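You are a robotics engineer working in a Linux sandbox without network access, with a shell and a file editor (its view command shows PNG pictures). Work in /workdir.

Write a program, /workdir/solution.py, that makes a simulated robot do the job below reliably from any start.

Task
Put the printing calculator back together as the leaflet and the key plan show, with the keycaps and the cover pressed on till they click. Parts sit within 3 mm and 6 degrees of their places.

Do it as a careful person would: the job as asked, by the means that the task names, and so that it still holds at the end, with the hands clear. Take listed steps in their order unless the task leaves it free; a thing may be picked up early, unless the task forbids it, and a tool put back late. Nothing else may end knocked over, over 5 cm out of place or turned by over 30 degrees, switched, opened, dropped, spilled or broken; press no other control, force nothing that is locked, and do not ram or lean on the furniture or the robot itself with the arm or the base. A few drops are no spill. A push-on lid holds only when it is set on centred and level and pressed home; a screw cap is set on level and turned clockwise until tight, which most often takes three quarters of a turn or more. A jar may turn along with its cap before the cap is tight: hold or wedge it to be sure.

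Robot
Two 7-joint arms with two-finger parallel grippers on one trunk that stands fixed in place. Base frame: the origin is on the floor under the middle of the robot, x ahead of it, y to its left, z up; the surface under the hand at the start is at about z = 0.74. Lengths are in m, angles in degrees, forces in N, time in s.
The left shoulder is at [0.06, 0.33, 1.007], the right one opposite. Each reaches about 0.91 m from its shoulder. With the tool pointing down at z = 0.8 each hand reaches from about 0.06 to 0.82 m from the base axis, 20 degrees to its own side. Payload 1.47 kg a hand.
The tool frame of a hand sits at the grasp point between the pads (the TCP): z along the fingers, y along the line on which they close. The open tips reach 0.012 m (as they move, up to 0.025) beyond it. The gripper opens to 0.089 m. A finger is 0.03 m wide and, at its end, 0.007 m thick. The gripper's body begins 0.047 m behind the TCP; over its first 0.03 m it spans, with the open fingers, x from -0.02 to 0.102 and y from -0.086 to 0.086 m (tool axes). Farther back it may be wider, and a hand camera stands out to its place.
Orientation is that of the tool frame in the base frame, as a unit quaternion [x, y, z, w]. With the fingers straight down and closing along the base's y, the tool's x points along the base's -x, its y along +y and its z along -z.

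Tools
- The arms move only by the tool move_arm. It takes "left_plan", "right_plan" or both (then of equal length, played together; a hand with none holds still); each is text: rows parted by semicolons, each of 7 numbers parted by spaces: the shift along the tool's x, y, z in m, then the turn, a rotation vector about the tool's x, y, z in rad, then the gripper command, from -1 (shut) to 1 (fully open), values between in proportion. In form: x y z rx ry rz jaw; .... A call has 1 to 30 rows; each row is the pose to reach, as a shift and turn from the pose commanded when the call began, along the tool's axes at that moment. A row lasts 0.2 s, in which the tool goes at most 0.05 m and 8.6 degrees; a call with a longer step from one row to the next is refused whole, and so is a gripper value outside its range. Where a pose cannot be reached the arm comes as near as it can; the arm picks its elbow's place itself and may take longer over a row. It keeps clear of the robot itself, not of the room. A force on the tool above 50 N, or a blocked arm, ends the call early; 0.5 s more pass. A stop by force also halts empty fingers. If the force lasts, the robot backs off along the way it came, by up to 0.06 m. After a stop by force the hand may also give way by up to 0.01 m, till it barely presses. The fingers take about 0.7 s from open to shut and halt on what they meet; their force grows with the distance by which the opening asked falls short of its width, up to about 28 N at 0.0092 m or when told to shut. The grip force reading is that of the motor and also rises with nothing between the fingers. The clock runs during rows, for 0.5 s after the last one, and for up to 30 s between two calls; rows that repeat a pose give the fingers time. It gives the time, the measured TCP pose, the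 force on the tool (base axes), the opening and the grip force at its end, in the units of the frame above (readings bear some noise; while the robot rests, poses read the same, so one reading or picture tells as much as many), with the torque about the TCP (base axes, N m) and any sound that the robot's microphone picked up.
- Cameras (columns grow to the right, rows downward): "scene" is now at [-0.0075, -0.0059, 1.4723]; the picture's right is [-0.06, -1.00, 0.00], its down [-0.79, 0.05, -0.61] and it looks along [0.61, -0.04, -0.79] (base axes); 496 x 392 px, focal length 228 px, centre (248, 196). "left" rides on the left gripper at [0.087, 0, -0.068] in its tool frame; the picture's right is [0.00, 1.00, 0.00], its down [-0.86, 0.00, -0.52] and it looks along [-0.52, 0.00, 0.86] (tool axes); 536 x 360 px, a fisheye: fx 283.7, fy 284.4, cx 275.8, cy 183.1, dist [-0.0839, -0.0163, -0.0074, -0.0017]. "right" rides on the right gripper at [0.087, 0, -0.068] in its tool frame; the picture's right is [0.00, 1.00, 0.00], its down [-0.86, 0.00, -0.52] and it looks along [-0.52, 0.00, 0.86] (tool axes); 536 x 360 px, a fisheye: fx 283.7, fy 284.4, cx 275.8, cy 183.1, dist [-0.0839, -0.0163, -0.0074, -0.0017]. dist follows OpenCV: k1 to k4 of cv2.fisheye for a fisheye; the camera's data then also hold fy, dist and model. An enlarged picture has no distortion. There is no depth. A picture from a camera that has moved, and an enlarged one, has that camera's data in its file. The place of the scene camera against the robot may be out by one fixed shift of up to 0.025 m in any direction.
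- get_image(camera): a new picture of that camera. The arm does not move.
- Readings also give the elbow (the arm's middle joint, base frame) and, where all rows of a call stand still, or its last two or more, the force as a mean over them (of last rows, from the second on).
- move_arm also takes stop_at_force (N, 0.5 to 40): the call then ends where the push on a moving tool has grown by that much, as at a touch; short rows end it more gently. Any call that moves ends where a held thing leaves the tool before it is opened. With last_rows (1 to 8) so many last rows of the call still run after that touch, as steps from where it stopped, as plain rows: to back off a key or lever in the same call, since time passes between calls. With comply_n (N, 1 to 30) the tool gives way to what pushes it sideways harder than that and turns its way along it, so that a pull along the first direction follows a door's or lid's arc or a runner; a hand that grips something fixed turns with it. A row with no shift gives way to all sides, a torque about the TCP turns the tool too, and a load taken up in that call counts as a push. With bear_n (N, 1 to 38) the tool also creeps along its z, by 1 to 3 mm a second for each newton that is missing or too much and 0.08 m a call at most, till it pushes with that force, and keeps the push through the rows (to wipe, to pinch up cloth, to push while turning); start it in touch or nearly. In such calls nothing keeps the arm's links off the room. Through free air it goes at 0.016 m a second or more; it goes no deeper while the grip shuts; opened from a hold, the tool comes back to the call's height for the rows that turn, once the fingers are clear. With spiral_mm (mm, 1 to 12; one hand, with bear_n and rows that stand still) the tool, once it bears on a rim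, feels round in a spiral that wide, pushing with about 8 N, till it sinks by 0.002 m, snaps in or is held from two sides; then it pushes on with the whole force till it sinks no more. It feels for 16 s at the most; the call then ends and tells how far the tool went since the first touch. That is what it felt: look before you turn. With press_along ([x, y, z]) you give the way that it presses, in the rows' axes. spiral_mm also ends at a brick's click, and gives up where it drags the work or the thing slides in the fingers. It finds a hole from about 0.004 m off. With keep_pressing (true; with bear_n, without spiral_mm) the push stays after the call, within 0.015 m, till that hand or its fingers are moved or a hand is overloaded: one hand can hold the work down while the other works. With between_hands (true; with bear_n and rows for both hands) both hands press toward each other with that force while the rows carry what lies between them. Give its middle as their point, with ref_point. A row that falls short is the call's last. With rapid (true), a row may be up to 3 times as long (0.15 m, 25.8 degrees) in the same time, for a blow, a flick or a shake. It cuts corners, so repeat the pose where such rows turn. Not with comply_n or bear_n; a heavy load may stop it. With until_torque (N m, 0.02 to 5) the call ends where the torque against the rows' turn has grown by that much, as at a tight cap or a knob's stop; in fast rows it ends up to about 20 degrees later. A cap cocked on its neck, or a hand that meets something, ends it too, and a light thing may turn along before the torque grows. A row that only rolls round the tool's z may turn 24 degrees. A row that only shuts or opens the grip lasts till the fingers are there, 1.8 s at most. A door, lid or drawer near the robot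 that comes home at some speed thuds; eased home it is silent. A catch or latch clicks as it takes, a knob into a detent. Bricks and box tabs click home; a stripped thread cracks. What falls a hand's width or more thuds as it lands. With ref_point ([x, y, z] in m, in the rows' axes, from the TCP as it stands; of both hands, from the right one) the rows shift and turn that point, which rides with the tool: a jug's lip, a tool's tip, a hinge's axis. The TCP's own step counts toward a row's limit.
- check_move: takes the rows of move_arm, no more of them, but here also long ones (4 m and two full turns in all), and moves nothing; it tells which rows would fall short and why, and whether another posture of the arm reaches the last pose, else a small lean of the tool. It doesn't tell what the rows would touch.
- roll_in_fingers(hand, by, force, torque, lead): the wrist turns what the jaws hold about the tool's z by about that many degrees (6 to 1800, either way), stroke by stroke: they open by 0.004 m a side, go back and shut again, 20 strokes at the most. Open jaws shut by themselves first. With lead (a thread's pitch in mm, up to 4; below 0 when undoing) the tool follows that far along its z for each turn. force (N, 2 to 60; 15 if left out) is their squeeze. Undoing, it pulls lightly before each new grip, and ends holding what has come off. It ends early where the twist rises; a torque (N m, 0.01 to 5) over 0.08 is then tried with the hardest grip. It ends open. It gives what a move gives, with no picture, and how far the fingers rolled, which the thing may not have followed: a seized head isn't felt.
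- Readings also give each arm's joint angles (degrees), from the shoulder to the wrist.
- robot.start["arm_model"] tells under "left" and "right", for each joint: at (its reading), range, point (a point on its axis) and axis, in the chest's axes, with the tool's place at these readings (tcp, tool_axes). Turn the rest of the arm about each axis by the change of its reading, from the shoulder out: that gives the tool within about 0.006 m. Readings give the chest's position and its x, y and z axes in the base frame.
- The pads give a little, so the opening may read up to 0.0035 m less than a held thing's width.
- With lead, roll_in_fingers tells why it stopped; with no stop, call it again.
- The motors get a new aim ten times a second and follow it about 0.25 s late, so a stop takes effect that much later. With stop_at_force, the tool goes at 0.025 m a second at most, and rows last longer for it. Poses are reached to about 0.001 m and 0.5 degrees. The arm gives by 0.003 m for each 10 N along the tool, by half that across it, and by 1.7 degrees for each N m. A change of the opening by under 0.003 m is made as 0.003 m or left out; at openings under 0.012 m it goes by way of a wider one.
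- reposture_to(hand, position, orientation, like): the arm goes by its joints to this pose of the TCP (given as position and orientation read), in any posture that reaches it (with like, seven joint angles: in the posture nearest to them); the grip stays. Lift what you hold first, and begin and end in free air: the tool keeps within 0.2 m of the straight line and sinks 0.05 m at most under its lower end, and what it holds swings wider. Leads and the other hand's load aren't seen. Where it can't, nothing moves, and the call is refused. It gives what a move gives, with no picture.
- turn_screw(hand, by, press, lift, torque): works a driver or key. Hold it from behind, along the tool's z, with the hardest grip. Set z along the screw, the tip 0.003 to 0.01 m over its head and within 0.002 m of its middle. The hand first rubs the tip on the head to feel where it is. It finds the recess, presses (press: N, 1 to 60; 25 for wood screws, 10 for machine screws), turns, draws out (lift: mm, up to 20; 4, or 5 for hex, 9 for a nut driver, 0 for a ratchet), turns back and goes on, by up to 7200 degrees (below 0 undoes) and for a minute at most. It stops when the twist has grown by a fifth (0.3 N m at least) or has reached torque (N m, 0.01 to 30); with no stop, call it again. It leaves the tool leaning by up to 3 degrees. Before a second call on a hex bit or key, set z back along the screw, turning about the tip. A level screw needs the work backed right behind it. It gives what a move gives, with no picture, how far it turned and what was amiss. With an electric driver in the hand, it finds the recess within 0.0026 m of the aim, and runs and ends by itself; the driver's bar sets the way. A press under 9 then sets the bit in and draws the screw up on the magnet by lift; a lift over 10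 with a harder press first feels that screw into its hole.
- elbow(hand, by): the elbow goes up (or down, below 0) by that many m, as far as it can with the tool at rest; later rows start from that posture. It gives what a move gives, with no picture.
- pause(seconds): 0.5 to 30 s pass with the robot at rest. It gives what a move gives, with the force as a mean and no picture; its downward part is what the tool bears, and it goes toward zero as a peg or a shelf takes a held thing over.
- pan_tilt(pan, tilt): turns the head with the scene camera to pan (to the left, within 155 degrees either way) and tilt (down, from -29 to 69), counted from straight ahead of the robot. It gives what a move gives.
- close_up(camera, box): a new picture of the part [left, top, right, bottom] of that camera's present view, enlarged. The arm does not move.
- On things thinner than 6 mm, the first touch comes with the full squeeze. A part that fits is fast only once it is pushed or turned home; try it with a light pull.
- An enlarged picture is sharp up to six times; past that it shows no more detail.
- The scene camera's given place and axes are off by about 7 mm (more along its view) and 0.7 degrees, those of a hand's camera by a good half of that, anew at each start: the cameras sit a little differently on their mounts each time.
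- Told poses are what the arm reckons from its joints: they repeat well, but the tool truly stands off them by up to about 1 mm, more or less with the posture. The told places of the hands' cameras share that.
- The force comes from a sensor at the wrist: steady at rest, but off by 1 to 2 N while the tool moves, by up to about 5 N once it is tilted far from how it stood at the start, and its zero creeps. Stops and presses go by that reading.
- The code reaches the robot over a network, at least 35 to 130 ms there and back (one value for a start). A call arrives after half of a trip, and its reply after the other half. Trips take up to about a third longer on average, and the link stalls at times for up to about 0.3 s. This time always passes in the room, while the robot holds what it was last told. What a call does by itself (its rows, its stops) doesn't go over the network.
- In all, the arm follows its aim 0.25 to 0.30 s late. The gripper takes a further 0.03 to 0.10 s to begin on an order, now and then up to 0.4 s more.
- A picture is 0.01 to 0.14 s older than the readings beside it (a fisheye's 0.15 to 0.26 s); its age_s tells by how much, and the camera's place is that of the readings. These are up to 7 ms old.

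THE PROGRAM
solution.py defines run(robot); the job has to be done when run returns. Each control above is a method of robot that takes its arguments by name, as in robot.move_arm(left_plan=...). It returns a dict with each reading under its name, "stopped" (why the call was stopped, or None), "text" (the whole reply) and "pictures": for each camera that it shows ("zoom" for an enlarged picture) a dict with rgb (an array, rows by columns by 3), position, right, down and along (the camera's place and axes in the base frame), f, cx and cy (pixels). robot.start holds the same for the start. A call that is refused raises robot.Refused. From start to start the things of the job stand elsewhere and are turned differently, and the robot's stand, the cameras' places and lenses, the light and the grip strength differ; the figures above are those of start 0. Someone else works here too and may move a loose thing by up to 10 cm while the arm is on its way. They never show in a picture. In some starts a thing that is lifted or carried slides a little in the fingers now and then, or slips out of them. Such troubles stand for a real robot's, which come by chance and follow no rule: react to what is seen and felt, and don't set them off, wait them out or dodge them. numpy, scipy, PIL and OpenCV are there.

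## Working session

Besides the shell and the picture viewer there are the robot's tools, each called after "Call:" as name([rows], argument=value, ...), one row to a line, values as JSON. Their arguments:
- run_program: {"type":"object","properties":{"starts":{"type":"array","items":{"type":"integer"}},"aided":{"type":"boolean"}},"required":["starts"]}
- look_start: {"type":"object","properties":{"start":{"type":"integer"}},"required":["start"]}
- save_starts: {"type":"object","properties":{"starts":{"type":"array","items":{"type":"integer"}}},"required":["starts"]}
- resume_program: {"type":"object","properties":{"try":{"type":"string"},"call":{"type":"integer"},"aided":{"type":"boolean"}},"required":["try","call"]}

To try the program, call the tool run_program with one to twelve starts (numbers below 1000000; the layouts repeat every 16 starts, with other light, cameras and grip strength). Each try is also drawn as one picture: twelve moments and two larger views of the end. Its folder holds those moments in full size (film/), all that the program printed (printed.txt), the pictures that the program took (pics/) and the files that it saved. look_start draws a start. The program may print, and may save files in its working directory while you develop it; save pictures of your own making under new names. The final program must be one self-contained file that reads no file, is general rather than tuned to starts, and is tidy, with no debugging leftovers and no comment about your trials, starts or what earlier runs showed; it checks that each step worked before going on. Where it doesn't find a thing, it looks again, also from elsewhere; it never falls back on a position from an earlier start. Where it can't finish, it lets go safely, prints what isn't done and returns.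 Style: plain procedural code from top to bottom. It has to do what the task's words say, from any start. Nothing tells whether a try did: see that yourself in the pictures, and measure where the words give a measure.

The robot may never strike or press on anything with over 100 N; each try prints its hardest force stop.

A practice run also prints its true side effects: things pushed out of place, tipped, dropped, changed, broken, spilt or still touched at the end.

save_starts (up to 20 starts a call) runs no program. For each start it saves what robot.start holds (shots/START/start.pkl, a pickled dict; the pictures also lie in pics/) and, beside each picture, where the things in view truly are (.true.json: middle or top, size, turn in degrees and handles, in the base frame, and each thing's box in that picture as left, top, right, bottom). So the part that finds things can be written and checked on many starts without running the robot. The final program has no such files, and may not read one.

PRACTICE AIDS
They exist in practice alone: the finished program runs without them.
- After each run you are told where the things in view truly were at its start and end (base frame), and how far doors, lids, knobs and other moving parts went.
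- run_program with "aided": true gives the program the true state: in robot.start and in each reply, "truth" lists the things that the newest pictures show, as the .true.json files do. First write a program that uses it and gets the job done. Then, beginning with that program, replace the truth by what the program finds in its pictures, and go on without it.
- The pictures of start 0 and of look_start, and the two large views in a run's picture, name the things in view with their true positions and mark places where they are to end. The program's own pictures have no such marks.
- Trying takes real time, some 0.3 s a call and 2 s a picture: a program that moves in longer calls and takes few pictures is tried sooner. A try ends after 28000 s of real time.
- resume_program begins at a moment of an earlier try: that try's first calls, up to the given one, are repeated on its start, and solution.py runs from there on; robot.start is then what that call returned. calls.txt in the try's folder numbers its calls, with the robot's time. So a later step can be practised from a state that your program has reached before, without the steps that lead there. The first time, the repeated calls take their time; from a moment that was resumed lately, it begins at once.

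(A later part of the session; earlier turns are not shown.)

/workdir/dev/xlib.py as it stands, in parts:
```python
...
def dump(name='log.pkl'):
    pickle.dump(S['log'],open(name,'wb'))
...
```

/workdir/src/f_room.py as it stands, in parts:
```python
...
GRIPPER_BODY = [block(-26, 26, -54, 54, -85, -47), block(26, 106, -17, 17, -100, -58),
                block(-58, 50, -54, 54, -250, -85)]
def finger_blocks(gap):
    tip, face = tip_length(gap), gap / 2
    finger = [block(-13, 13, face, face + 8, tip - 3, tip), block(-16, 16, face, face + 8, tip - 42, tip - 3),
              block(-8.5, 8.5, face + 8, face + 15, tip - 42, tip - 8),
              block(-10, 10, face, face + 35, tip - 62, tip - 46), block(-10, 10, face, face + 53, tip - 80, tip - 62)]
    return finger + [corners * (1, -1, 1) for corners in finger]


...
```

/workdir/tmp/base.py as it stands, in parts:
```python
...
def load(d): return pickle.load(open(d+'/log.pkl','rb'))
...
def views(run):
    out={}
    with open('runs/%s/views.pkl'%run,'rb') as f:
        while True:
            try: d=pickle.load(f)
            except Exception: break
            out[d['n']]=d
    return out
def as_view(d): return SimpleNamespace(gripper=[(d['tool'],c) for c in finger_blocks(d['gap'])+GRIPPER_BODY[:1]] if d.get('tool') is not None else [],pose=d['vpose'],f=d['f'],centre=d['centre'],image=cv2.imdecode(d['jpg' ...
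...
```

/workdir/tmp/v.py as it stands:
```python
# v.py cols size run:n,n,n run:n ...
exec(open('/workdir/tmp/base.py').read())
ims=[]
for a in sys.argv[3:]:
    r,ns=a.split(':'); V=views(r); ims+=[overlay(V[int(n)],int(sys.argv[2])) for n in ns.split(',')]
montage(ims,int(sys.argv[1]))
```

```bash
cd /workdir; for s in 0 1 2 5 7 8; do echo "--- $s"; grep -E "DROPPED|RECOVERED|GAVE|DONE|NO PLACE|=====|STOP [a-z]|!!|NOT HELD|FAILED" runs/033_start$s/out.txt | cut -c1-130 | tr '\n' '|' | sed 's/===== cover//g'; echo; done
```

```text
--- 0
 0 168.2|DROPPED free [620.  300.  754.3] yaw 134 roll -66 pitch -4 z 147|   FAILED cover| 1 206.4|RECOVERED free| 0 250.6|DROPPED board [766.81 330.2  740.  ] yaw 205 roll 46 pitch -10 z 150|   FAILED cover| 1 277.2|RECOVERED board| 0 432.2|DROPPED rest [ 543.89 -212.32  740.  ] yaw 220 roll 65 pitch -8 z 124|   FAILED cover| 1 461.6|RECOVERED rest| 0 619.8|DROPPED calc [529.52   4.21 740.  ] yaw 72 roll 5 pitch -3 z 121|   FAILED cover| 1 651.6|DONE|
--- 1
 0 193.8|DROPPED free [480.  260.  754.3] yaw 125 roll -60 pitch -11 z 133|   FAILED cover| 1 234.9| 2 314.0| 3 385.9|RECOVERED free| 0 530.5|NO PLACE board|RECOVERED board| 0 556.4|DROPPED rest [ 508.14 -384.57  740.  ] yaw 34 roll -46 pitch -6 z 137|   FAILED cover| 1 584.5|RECOVERED rest| 0 647.6|DROPPED calc [ 591.94 -171.82  740.  ] yaw 283 roll -27 pitch 6 z 130|   FAILED cover| 1 676.9|DONE|
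--- 2
 0 183.9|DROPPED free [ 540.  -480.   754.3] yaw 260 roll 66 pitch -9 z 128|   FAILED cover| 1 224.9| 2 331.1|RECOVERED free| 0 448.3|NO PLACE board|RECOVERED board| 0 475.4|DROPPED rest [ 562.64 -187.09  740.  ] yaw 253 roll 63 pitch 7 z 132|   FAILED cover| 1 505.6|RECOVERED rest| 0 555.9|DROPPED calc [517.81  15.62 740.  ] yaw 173 roll -16 pitch 7 z 123|   FAILED cover| 1 581.7|DONE|
--- 5
 0 191.3|DROPPED free [ 640.  -460.   754.3] yaw 117 roll -47 pitch -10 z 122|   FAILED cover| 1 224.4| 2 317.9|   !!STOP move_arm 470.5 stopped in row 5 (right hand): the held thing left the tool; the commanded pose is now the measured one [| 3 470.5|RECOVERED free| 0 631.6|DROPPED board [ 755.8  -266.48  740.  ] yaw 263 roll 62 pitch -5 z 140|   FAILED cover| 1 663.5|RECOVERED board| 0 709.9|DROPPED rest [ 502.51 -307.41  740.  ] yaw 164 roll 63 pitch -4 z 127|   FAILED cover| 1 737.8| 2 888.0| 3 999.0|   !!STOP move_arm 1121.6 stopped in row 11 (right hand): the held thing left the tool; the commanded pose is now the measured one| 4 1121.6|RECOVERED rest| 0 1167.7|DROPPED calc [ 674.71 -111.77  739.95] yaw 11 roll -14 pitch -2 z 119|   FAILED cover| 1 1193.9|DONE|
--- 7
 0 193.0|   !!STOP move_arm 213.2 stopped in row 5 (right hand): the held thing left the tool; the commanded pose is now the measured one [|DROPPED free [ 640.  -420.   754.3] yaw 130 roll -61 pitch 3 z 122|   FAILED cover| 1 220.0|RECOVERED free| 0 271.5|DROPPED board [732.24 150.24 740.  ] yaw 93 roll -60 pitch -11 z 113|   FAILED cover| 1 305.0|RECOVERED board| 0 479.3|DROPPED rest [ 532.25 -367.94  740.  ] yaw 220 roll 50 pitch 0 z 142|   FAILED cover| 1 511.8|RECOVERED rest| 0 565.5|DROPPED calc [498.11 -57.36 740.  ] yaw 187 roll 47 pitch 8 z 110|   FAILED cover| 1 596.3|   FAILED cover| 2 901.0|DONE|
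--- 8
 0 197.1|DROPPED free [ 620.  -300.   754.3] yaw 288 roll 65 pitch -6 z 114|   FAILED cover| 1 238.5| 2 308.6| 3 394.4|RECOVERED free| 0 586.6|DROPPED board [ 704.53 -335.35  740.  ] yaw 239 roll 58 pitch -8 z 127|   FAILED cover| 1 618.8|RECOVERED board| 0 662.9|   !!STOP reposture_to 683.0 stopped (right hand): the held thing left the tool; the commanded pose is now the measured one [0.229|DROPPED rest [ 531.82 -217.05  740.  ] yaw 69 roll -48 pitch -6 z 126|   FAILED cover| 1 689.4|GAVE UP rest False|
```

```bash
cd /workdir && sed -n '/DROPPED rest/,$p' runs/033_start8/out.txt | grep -vE "^\s+\[#|calc share|spotted" | cut -c1-170 | head -40; echo ......; sed -n '/DROPPED free/,/RECOVERED free/p' runs/033_start8/out.txt | grep -vE "calc share|spotted|\(stop|down short|shut|lifted" | cut -c1-170 | head -70
```

```text
DROPPED rest [ 531.82 -217.05  740.  ] yaw 69 roll -48 pitch -6 z 126
   put down r t 689.4 err [1.3 0.1 2.6] 0.34 F [0.2, -0.1, 0.9] gap 0.0    q 
      AT [ 549.7 -170.8 1009.7] [-32.1, -20.9, 52.5, 141.0, 18.9, 13.7, 100.5] None time: 689.4 | left_position: [0.2299, 0.58, 1.0101] | left_orientation: [0.88, 0.475, 
   FAILED cover
===== cover 1 689.4
   calculator found 0.8945054945054945
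   rest 0.11445977538824081
survey: kept ['cartridge', 'platen', '1', '9', '00', '.', '7', '0', '8', '5', '4', '3', '6', '2'] leads [('cover', [532.0, -230.0]), ('roll', [438.0, -252.0]), ('roll', [
   located roll 1 share 1.00 [ 437.48 -249.54  764.43    0.     -0.    162.96] off [-0.02  2.96  0.43] up [ 0. -0.  1.]
   located cover 1 share 0.74 [ 510.72 -214.94  754.34  -79.27 -161.6    -0.01] off [-21.28  15.06   0.04] up [ 0.  0. -1.]
   located cover 1 share 0.55 [ 513.58 -213.8   754.36  -82.87 -159.78   -0.  ] off [2.86 1.14 0.02] up [ 0.  0. -1.]
   located cover 1 share 0.42 [ 512.87 -213.93  754.35  -81.79 -160.34   -0.01] off [2.15 1.   0.01] up [ 0.  0. -1.]
   located cover 1 share 0.42 [ 507.55 -217.73  754.33 -161.     80.46    0.01] off [-3.17 -2.8  -0.01] up [-0. -0. -1.]
   located cover 4 share 0.51 [ 510.85 -214.71  755.67 -161.13   79.3     0.85] off [0.13 0.23 1.33] up [-0.01 -0.   -1.  ]
   located cover 1 share 0.00 [ 671.98 -370.47  755.81   -0.04    0.07 -135.98] off [0. 0. 0.] up [ 0. -0.  1.]
   located cover 1 share 0.00 [ 671.98 -370.47  755.81   -0.04    0.07 -135.98] off [0. 0. 0.] up [ 0. -0.  1.]
   located cover 1 share 0.00 [ 671.98 -370.47  755.81   -0.04    0.07 -135.98] off [0. 0. 0.] up [ 0. -0.  1.]
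   located cover 1 share 0.00 [ 671.98 -370.47  755.81   -0.04    0.07 -135.98] off [0. 0. 0.] up [ 0. -0.  1.]
   located cover 4 share 0.00 [ 671.98 -370.47  755.81   -0.04    0.07 -135.98] off [0. 0. 0.] up [ 0. -0.  1.]
   on calculator cover [(0.52, [7.0, 18.0, 49.0]), (0.48, [16.0, -83.0, 49.0]), (0.39, [-49.0, -32.0, 49.0]), (0.39, [-34.0, 81.0, 49.0]), (0.38, [73.0, -32.0, 49.0])]
   located cover 4 share 0.34 [575.83 -87.7  788.49 -93.09 152.34   0.12] off [ 0.01 -3.53 -0.81] up [-0.02 -0.01 -1.  ]
   located cover 4 share 0.47 [468.66 -90.21 786.9   95.11  94.58  43.17] off [-5.31 -1.02 -2.4 ] up [-0.06  0.79 -0.61]
   on calculator cover [(0.49, [-49.0, 9.0, 49.0]), (0.44, [49.0, -47.0, 49.0]), (0.38, [5.0, 63.0, 49.0]), (0.36, [-25.0, -62.0, 49.0]), (0.32, [-61.0, 102.0, 49.0])]
   located cover 4 share 0.46 [ 552.02  -44.64  785.79 -129.36    2.48   -1.54] off [-17.07 -17.58  -3.51] up [ 0.   -0.77 -0.63]
   located cover 4 share 0.35 [ 505.5  -124.34  789.74   68.22 -164.55   13.88] off [-3.03 -1.14  0.44] up [ 0.08 -0.13 -0.99]
   on calculator cover [(0.52, [8.0, 27.0, 49.0]), (0.47, [67.0, -53.0, 49.0]), (0.35, [-13.0, -47.0, 49.0]), (0.31, [55.0, 90.0, 49.0]), (0.3, [-25.0, 99.0, 49.0])]
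   located cover 4 share 0.37 [587.74 -82.41 788.11 178.99   0.32   4.61] off [ 2.94  1.82 -1.19] up [ 0.05  0.02 -1.  ]
   located cover 4 share 0.35 [ 500.72 -140.21  788.53  -96.65   79.1   -38.84] off [-1.15  0.46 -0.77] up [-0.1  -0.86 -0.51]
   on calculator cover [(0.54, [2.0, -62.0, 49.0]), (0.48, [-52.0, -2.0, 49.0]), (0.41, [-4.0, 69.0, 49.0]), (0.37, [52.0, 18.0, 49.0]), (0.35, [79.0, -65.0, 49.0])]
   located cover 4 share 0.44 [ 493.8   -77.57  789.76  122.19 -125.58   -7.57] off [-1.37 -2.78  0.46] up [-0.    0.12 -0.99]
   located cover 4 share 0.42 [569.12 -20.55 758.18   1.78 126.41 119.97] off [ 12.13   2.96 -31.12] up [-0.06  1.   -0.05]
   located cover 4 share 0.35 [623.26 -79.08 785.57 -39.47 125.9  -77.06] off [-3.49 -5.07 -3.73] up [-0.13 -0.9  -0.41]
   sweep [680. -90. 740.] []
   sweep [860. -90. 740.] []
   sweep [680.  90. 740.] []
   sweep [ 680. -270.  740.] []
   sweep [500. -90. 740.] [('cover', [514.0, -206.0])]
   located cover 1 share 0.68 [ 510.74 -215.1   754.32  -79.21 -161.64   -0.01] off [-3.26 -9.1   0.02] up [ 0.  0. -1.]
   located cover 1 share 0.52 [ 513.45 -213.52  754.34 -159.8    82.85   -0.  ] off [2.7  1.58 0.02] up [ 0. -0. -1.]
   located cover 1 share 0.40 [ 512.24 -214.13  754.33 -160.29   81.87    0.01] off [1.5  0.97 0.01] up [-0. -0. -1.]
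......
DROPPED free [ 620.  -300.   754.3] yaw 288 roll 65 pitch -6 z 114
   put down r t 238.5 err [-0.28 -0.01  0.01] 0.17 F [-0.5, 0.2, 0.6] gap 0.0    q 
      AT [ 596.9 -306.1  904.7] [-69.6, 46.4, 72.2, 150.7, 5.5, -47.3, -147.2] None time: 238.5 | left_position: [0.2299, 0.5803, 1.0102] | left_orientation: [0.88, 0.475
   FAILED cover
===== cover 1 238.5
   calculator found 0.9032967032967033
   rest 0.22118130326271057
survey: kept ['roll', 'cartridge', 'platen', '1', '9', '.', '00', '7', '0', '5', '8', '4', '3', '6', '2'] leads [('cover', [571.0, -323.0])]
      [#19 map]
   located cover 1 share 0.91 [ 568.84 -325.7   754.27  127.74 -126.78    0.02] off [-2.16 -2.7  -0.03] up [ 0.  0. -1.]
      [#20 locate cover]
   located cover 1 share 0.89 [ 570.48 -327.89  748.13  125.92  125.59   -4.67] off [ 1.64 -2.19 -6.14] up [-0.06 -0.01 -1.  ]
      [#21 locate cover]
   located cover 1 share 0.84 [ 568.88 -325.7   753.54  126.8   127.7    -0.04] off [-1.6   2.19  5.4 ] up [-0.  0. -1.]
      [#22 locate cover]
   located cover 1 share 0.88 [ 567.7  -325.18  751.19 -125.98 -125.7    -0.34] off [-1.18  0.52 -2.35] up [ 0.03 -0.02 -1.  ]
      [#23 locate cover]
   located cover 4 share 0.81 [ 568.77 -325.69  753.83  126.77  127.72   -0.4 ] off [ 1.07 -0.52  2.64] up [-0. -0. -1.]
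      [#24 locate cover]
      [#25 locate cover]
      [#26 locate cover]
      [#27 locate cover]
   direct inf aside 12.723512593805202 tumbled True
   plan cover right cost 12.7 [-70.72   0.   -12.89  54.13  -0.   171.67] [478. -69.] [519.  99.] [ 620. -300.  815.]
   located cover 1 share 0.33 [ 560.9  -319.16  768.02  -67.58  -71.85   71.84] off [-7.87  6.54 14.19] up [ 0. -1.  0.]
      [#28 locate cover]
===== cover 2 308.6
   calculator found 0.9010989010989011
   rest 0.22915169596672058
survey: kept ['roll', 'cartridge', 'platen', '1', '9', '00', '.', '7', '5', '0', '8', '3', '4', '6', '2'] leads [('cover', [580.0, -413.0])]
      [#29 map]
   located cover 1 share 0.81 [ 579.25 -411.34  754.13  127.21  127.33   -0.  ] off [-0.75  1.66 -0.17] up [-0.  0. -1.]
      [#30 locate cover]
   located cover 1 share 0.92 [ 580.72 -413.43  750.26  125.95 -127.14    1.79] off [ 1.47 -2.09 -3.88] up [ 0.03 -0.   -1.  ]
      [#31 locate cover]
   located cover 1 share 1.00 [ 579.72 -411.38  753.41  126.56 -127.85    1.19] off [-1.    2.05  3.15] up [ 0.01 -0.01 -1.  ]
      [#32 locate cover]
   located cover 1 share 0.77 [ 578.75 -411.32  750.96  124.9  -119.6    -1.31] off [-0.98  0.06 -2.45] up [ 0.07  0.1  -0.99]
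      [#33 locate cover]
   located cover 4 share 0.81 [ 579.76 -411.33  753.29 -126.01  126.62   -2.32] off [ 1.02 -0.    2.33] up [ 0.   -0.03 -1.  ]
      [#34 locate cover]
      [#35 locate cover]
      [#36 locate cover]
      [#37 locate cover]
   direct inf aside 13.718470857480362 tumbled True
   plan cover right cost 13.7 [ 70.72  -0.   -12.89  -0.   -35.    -0.  ] [516. -62.] [ 542. -103.] [ 620. -300.  815.]
   located cover 1 share 0.93 [ 579.9  -409.2   752.94 -126.05  127.54    0.48] off [ 0.14  2.13 -0.35] up [-0.01 -0.   -1.  ]
      [#38 locate cover]
      AT [ 578.6 -480.1  809.2] [-35.0, 37.2, 8.3, 94.8, 28.6, 68.5, 47.4] stopped in row 5 (right hand): the held thing left the tool; the commanded pose is now the meas
===== cover 3 394.4
   calculator found 0.8989010989010989
   rest 0.2301674485206604
survey: kept ['roll', 'cartridge', 'platen', '1', '9', '00', '.', '7', '0', '5', '8', '4', '3', '6', '2'] leads [('cover', [583.0, -410.0])]
      [#39 map]
   located cover 1 share 0.81 [ 580.09 -411.2   754.13  128.97  125.55    0.  ] off [-2.91 -1.2  -0.17] up [-0.  0. -1.]
      [#40 locate cover]
   located cover 1 share 0.91 [ 581.69 -412.94  750.36  125.19 -127.99    1.17] off [ 1.6  -1.74 -3.77] up [ 0.02  0.   -1.  ]
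      [#41 locate cover]
   located cover 1 share 0.99 [ 580.48 -411.16  754.03  125.98 -128.5     0.08] off [-1.21  1.78  3.67] up [ 0. -0. -1.]
      [#42 locate cover]
   located cover 1 share 0.75 [ 580.96 -410.58  752.82  126.77 -121.76    4.1 ] off [ 0.48  0.58 -1.22] up [ 0.08  0.02 -1.  ]
      [#43 locate cover]
   located cover 4 share 0.87 [ 580.76 -411.06  753.2   127.02  124.68    2.92] off [-0.2  -0.48  0.38] up [-0.    0.05 -1.  ]
      [#44 locate cover]
      [#45 locate cover]
      [#46 locate cover]
      [#47 locate cover]
   direct inf aside inf tumbled True
   plan cover right cost 1.1 [  0.     0.   -25.26   0.    -0.     0.  ] [438. -82.] [485.  86.] [ 620.  -300.   754.3]
   located cover 1 share 0.91 [ 580.8  -410.64  753.93 -124.73  127.2    -3.15] off [0.04 0.42 0.73] up [ 0.   -0.05 -1.  ]
```

View /workdir/runs/033_start8/film.png

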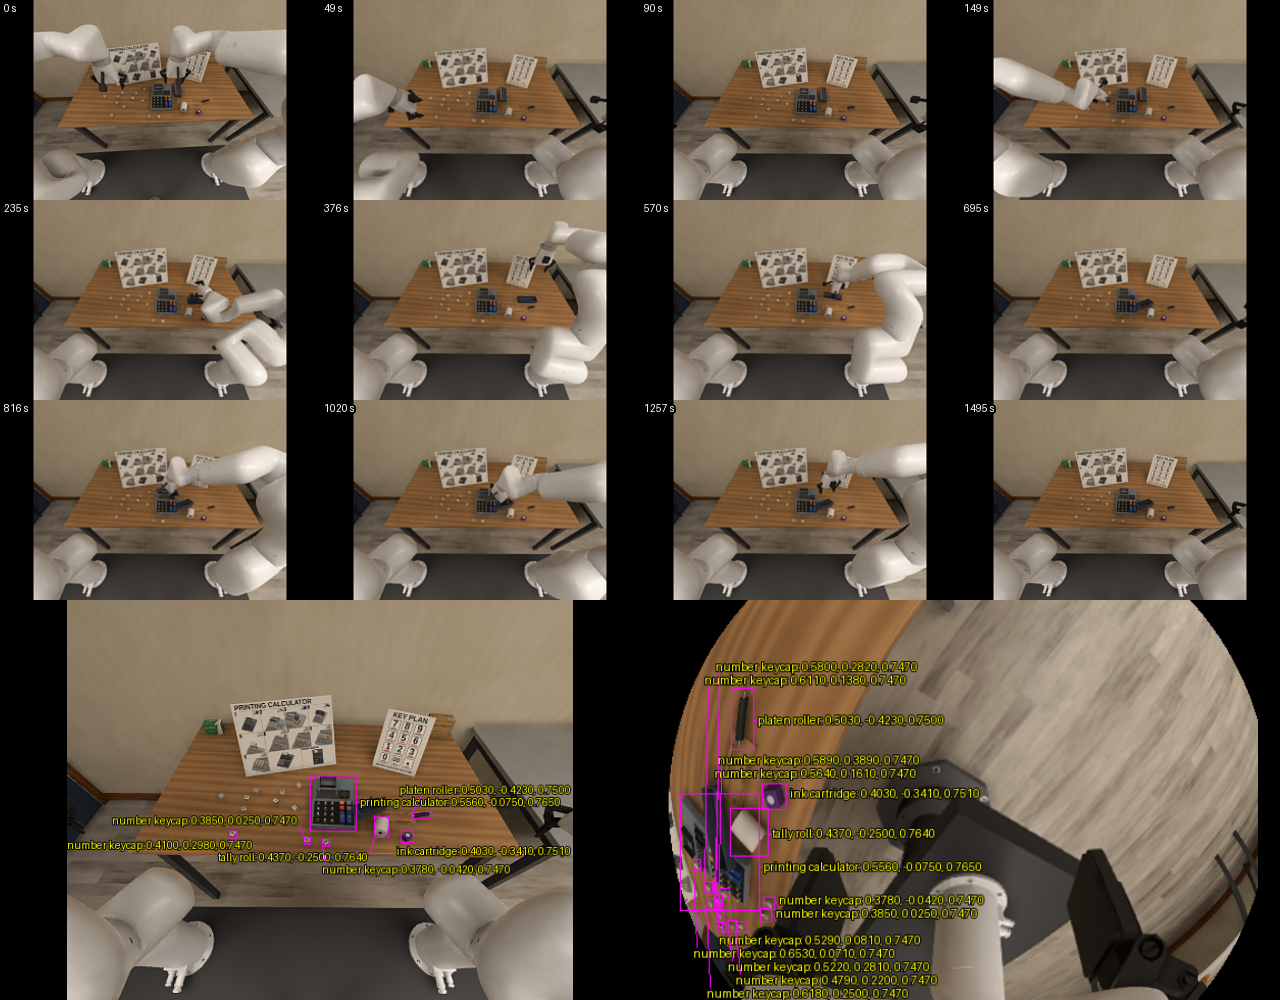

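```bash
cd /workdir && sed -n '/DROPPED rest/,$p' runs/033_start8/out.txt | grep -E "\[#" | head -12 | tr '\n' ' '; n=$(sed -n '/DROPPED rest/,$p' runs/033_start8/out.txt | grep -E "\[#.*locate cover" | head -5 | tail -1 | grep -oE "[0-9]+"); python tmp/v.py 2 700 033_start8:$n,$((n+1)),$((n+2)),$((n+3))
```

```text
      [#62 map]       [#63 locate roll]       [#64 locate cover]       [#65 locate cover]       [#66 locate cover]       [#67 locate cover]       [#68 locate cover]       [#69 locate cover]       [#70 locate cover]       [#71 locate cover]       [#72 locate cover]       [#73 locate cover] 
```

View /workdir/tmp/a.png

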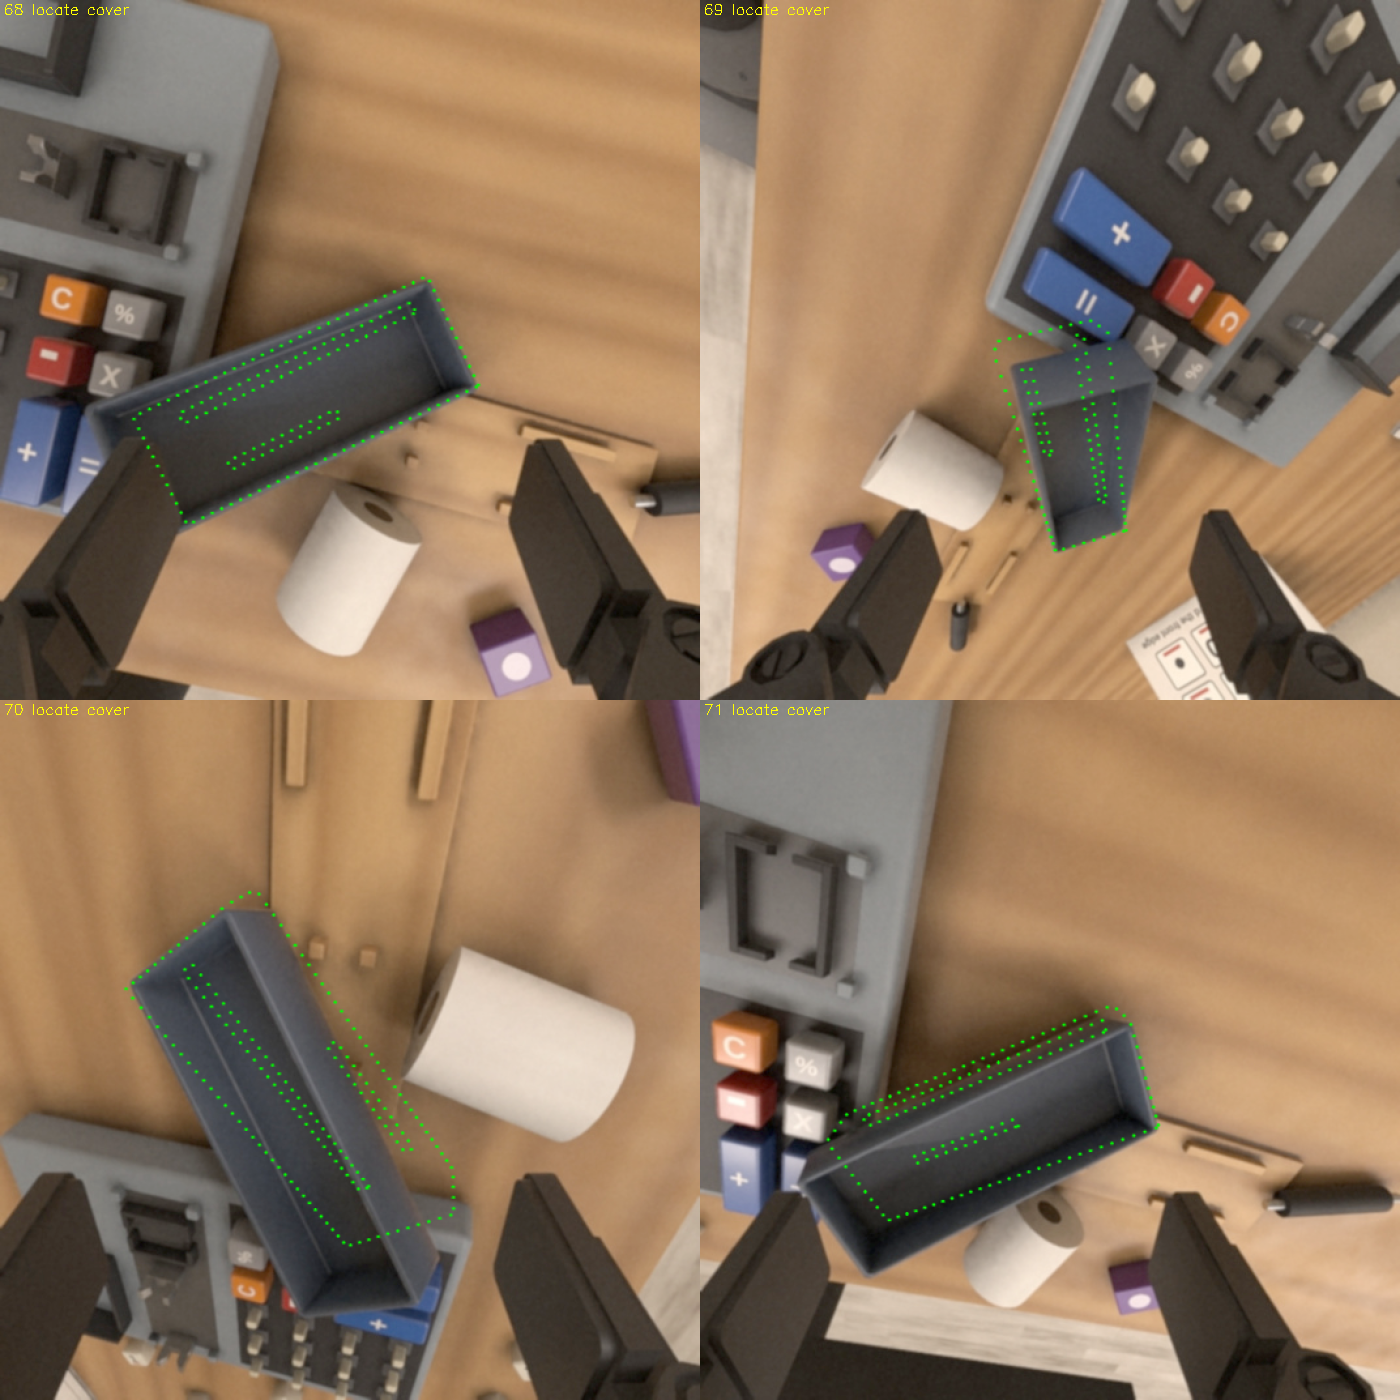

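```bash
cd /workdir && cat > tmp/c9.py <<'EOF'
exec(open('/workdir/tmp/base.py').read())
def P(*a): pass
from itertools import groupby
import copy
def groups_of(run):
    j=pickle.load(open(f'runs/{run}/job.pkl','rb')); V=views(run); out=[]; loose={}
    es=[]
    for n,d in V.items():
        if d['tag']=='map': loose=d['extra']
        if d['tag']=='locate cover': es.append((n,d))
    for k,g in groupby(es,key=lambda e:(e[1]['pose'].tobytes(),e[1]['extra'].tobytes())):
        g=list(g)
        if len(g)>1 and len({e[1]['vpose'].tobytes() for e in g})==len(g):
            jj=copy.copy(j); jj.loose={k:v for k,v in j.loose.items() if k!='cover'}
            out.append((run,[e[0] for e in g],[e[1] for e in g],jj))
    return out
def mkview(d,j):
    v=as_view(d); t=d['vpose']@inv(j.mount['right'])@inv(j.seat['right']); v.gripper=[(t,c) for c in finger_blocks(89)+GRIPPER_BODY[:1]]; return v
def f(p): return '%s %s'%(p[:3,3].round().astype(int),p[2,:3].round(2)+0)
if __name__=='__main__':
    gs=[]
    for s in (0,1,2,5,7,8): gs+=groups_of('033_start%d'%s)
    pickle.dump(gs,open('tmp/covers3.pkl','wb'))
    for run,ns,ds,j in gs: print(run,ns[0],f(ds[0]['extra']),f(ds[0]['pose']))
EOF
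python tmp/c9.py | cut -c1-110; for s in 0 1 2 5 7; do echo "--- $s"; grep -E "located cover 4" runs/033_start$s/out.txt | awk '{printf "%s ", $5}'; echo; done
```

```text
033_start0 29 [692 384 754] [ 0.  0. -1.] [692 384 754] [ 0.    0.02 -1.  ]
033_start0 45 [ 499 -198  770] [-0.01  1.   -0.05] [ 504 -201  767] [ 0.    0.37 -0.93]
033_start0 70 [521  18 789] [0. 0. 1.] [534  12 799] [-0.03  0.02  1.  ]
033_start1 24 [440 242 754] [ 0.  0. -1.] [440 243 753] [ 0.01  0.01 -1.  ]
033_start1 34 [466 306 754] [ 0.  0. -1.] [465 305 753] [ 0.   -0.01 -1.  ]
033_start1 73 [ 664 -227  754] [0. 0. 1.] [ 648 -210  796] [-0.03  0.12 -0.99]
033_start1 91 [ 608 -175  789] [0. 0. 1.] [ 610 -175  798] [-0.03 -0.14  0.99]
033_start2 24 [ 492 -477  754] [-0.03  0.09 -1.  ] [ 492 -478  754] [ 0.    0.04 -1.  ]
033_start2 37 [ 559 -480  815] [1. 0. 0.] [ 559 -480  815] [1. 0. 0.]
033_start2 70 [540  -9 789] [0. 0. 1.] [536  -7 784] [ 0.    0.06 -1.  ]
033_start2 78 [630  -9 789] [0. 0. 1.] [632  -5 791] [-0.03  0.54 -0.84]
033_start2 87 [534   0 789] [0. 0. 1.] [537   5 785] [0. 0. 1.]
033_start5 25 [ 540 -470  757] [-0.09 -0.01 -1.  ] [ 542 -471  760] [-0.08 -0.02 -1.  ]
033_start5 36 [ 599 -504  754] [ 0.  0. -1.] [ 599 -504  753] [ 0.    0.04 -1.  ]
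033_start5 51 [ 677 -311  754] [ 0.  0. -1.] [ 675 -310  753] [ 0.    0.04 -1.  ]
033_start5 72 [ 508 -242  754] [0. 0. 1.] [ 507 -244  764] [-0.13  0.08 -0.99]
033_start5 90 [ 606 -113  789] [0. 0. 1.] [ 606 -115  780] [ 0.01  0.73 -0.69]
033_start5 100 [ 507 -244  768] [ 0.15 -0.01 -0.99] [ 508 -243  769] [-0.21  0.01 -0.98]
033_start5 112 [ 618 -405  751] [ 0.   -0.01 -1.  ] [ 619 -404  754] [ 0.    0.03 -1.  ]
033_start5 138 [ 670 -104  789] [0. 0. 1.] [ 670 -109  792] [-0.02  0.23  0.97]
033_start7 31 [678 143 753] [ 0.  0. -1.] [678 143 753] [ 0.    0.01 -1.  ]
033_start7 64 [498 -53 789] [0. 0. 1.] [502 -51 792] [-0.03 -0.69 -0.72]
033_start7 72 [571 -70 789] [0. 0. 1.] [551 -56 786] [0.02 0.01 1.  ]
033_start7 81 [498 -56 789] [0. 0. 1.] [500 -56 787] [-0.02  0.   -1.  ]
033_start7 89 [425 -35 789] [0. 0. 1.] [444 -39 784] [ 0.03  0.91 -0.41]
033_start7 97 [574 -34 789] [0. 0. 1.] [558 -39 787] [-0.15  0.75 -0.64]
033_start7 106 [499 -50 789] [0. 0. 1.] [503 -45 787] [0.04 0.1  0.99]
033_start7 117 [503 -45 787] [0.04 0.1  0.99] [502 -45 786] [0. 0. 1.]
033_start8 24 [ 568 -325  751] [ 0.03 -0.02 -1.  ] [ 569 -326  754] [ 0.  0. -1.]
033_start8 34 [ 579 -411  751] [ 0.07  0.1  -0.99] [ 580 -411  753] [ 0.   -0.03 -1.  ]
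033_start8 44 [ 581 -411  753] [ 0.08  0.02 -1.  ] [ 581 -411  753] [ 0.    0.05 -1.  ]
033_start8 68 [ 511 -215  754] [ 0.  0. -1.] [ 511 -215  756] [-0.01  0.   -1.  ]
033_start8 85 [576 -84 789] [0. 0. 1.] [576 -88 788] [-0.02 -0.01 -1.  ]
033_start8 93 [474 -89 789] [0. 0. 1.] [469 -90 787] [-0.06  0.79 -0.61]
033_start8 102 [569 -27 789] [0. 0. 1.] [552 -45 786] [ 0.   -0.77 -0.63]
033_start8 110 [ 509 -123  789] [0. 0. 1.] [ 506 -124  790] [ 0.08 -0.13 -0.99]
033_start8 119 [585 -84 789] [0. 0. 1.] [588 -82 788] [ 0.05  0.02 -1.  ]
033_start8 127 [ 502 -141  789] [0. 0. 1.] [ 501 -140  789] [-0.1  -0.86 -0.51]
033_start8 136 [495 -75 789] [0. 0. 1.] [494 -78 790] [ 0.    0.12 -0.99]
033_start8 144 [557 -24 789] [0. 0. 1.] [569 -21 758] [-0.06  1.   -0.05]
033_start8 152 [627 -74 789] [0. 0. 1.] [623 -79 786] [-0.13 -0.9  -0.41]
033_start8 165 [ 511 -215  754] [ 0.  0. -1.] [ 510 -215  758] [ 0.04 -0.06 -1.  ]
033_start8 177 [ 511 -218  754] [0. 0. 1.] [ 512 -214  755] [ 0.   -0.04 -1.  ]
--- 0
0.83 0.77 0.00 0.93 
--- 1
0.68 0.79 0.32 0.00 0.90 
--- 2
0.81 0.87 0.00 0.63 0.43 0.90 
--- 5
0.86 0.85 0.84 0.55 0.00 0.70 0.91 0.87 0.00 0.93 
--- 7
0.72 0.00 0.64 0.53 0.62 0.43 0.49 0.72 0.92 
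```

```bash
cd /workdir && python tmp/v.py 4 400 033_start1:24,25,73,74 033_start2:70,71,87,88 033_start5:72,73,100,101 033_start7:64,65,106,107
```

```text
(no output)
```

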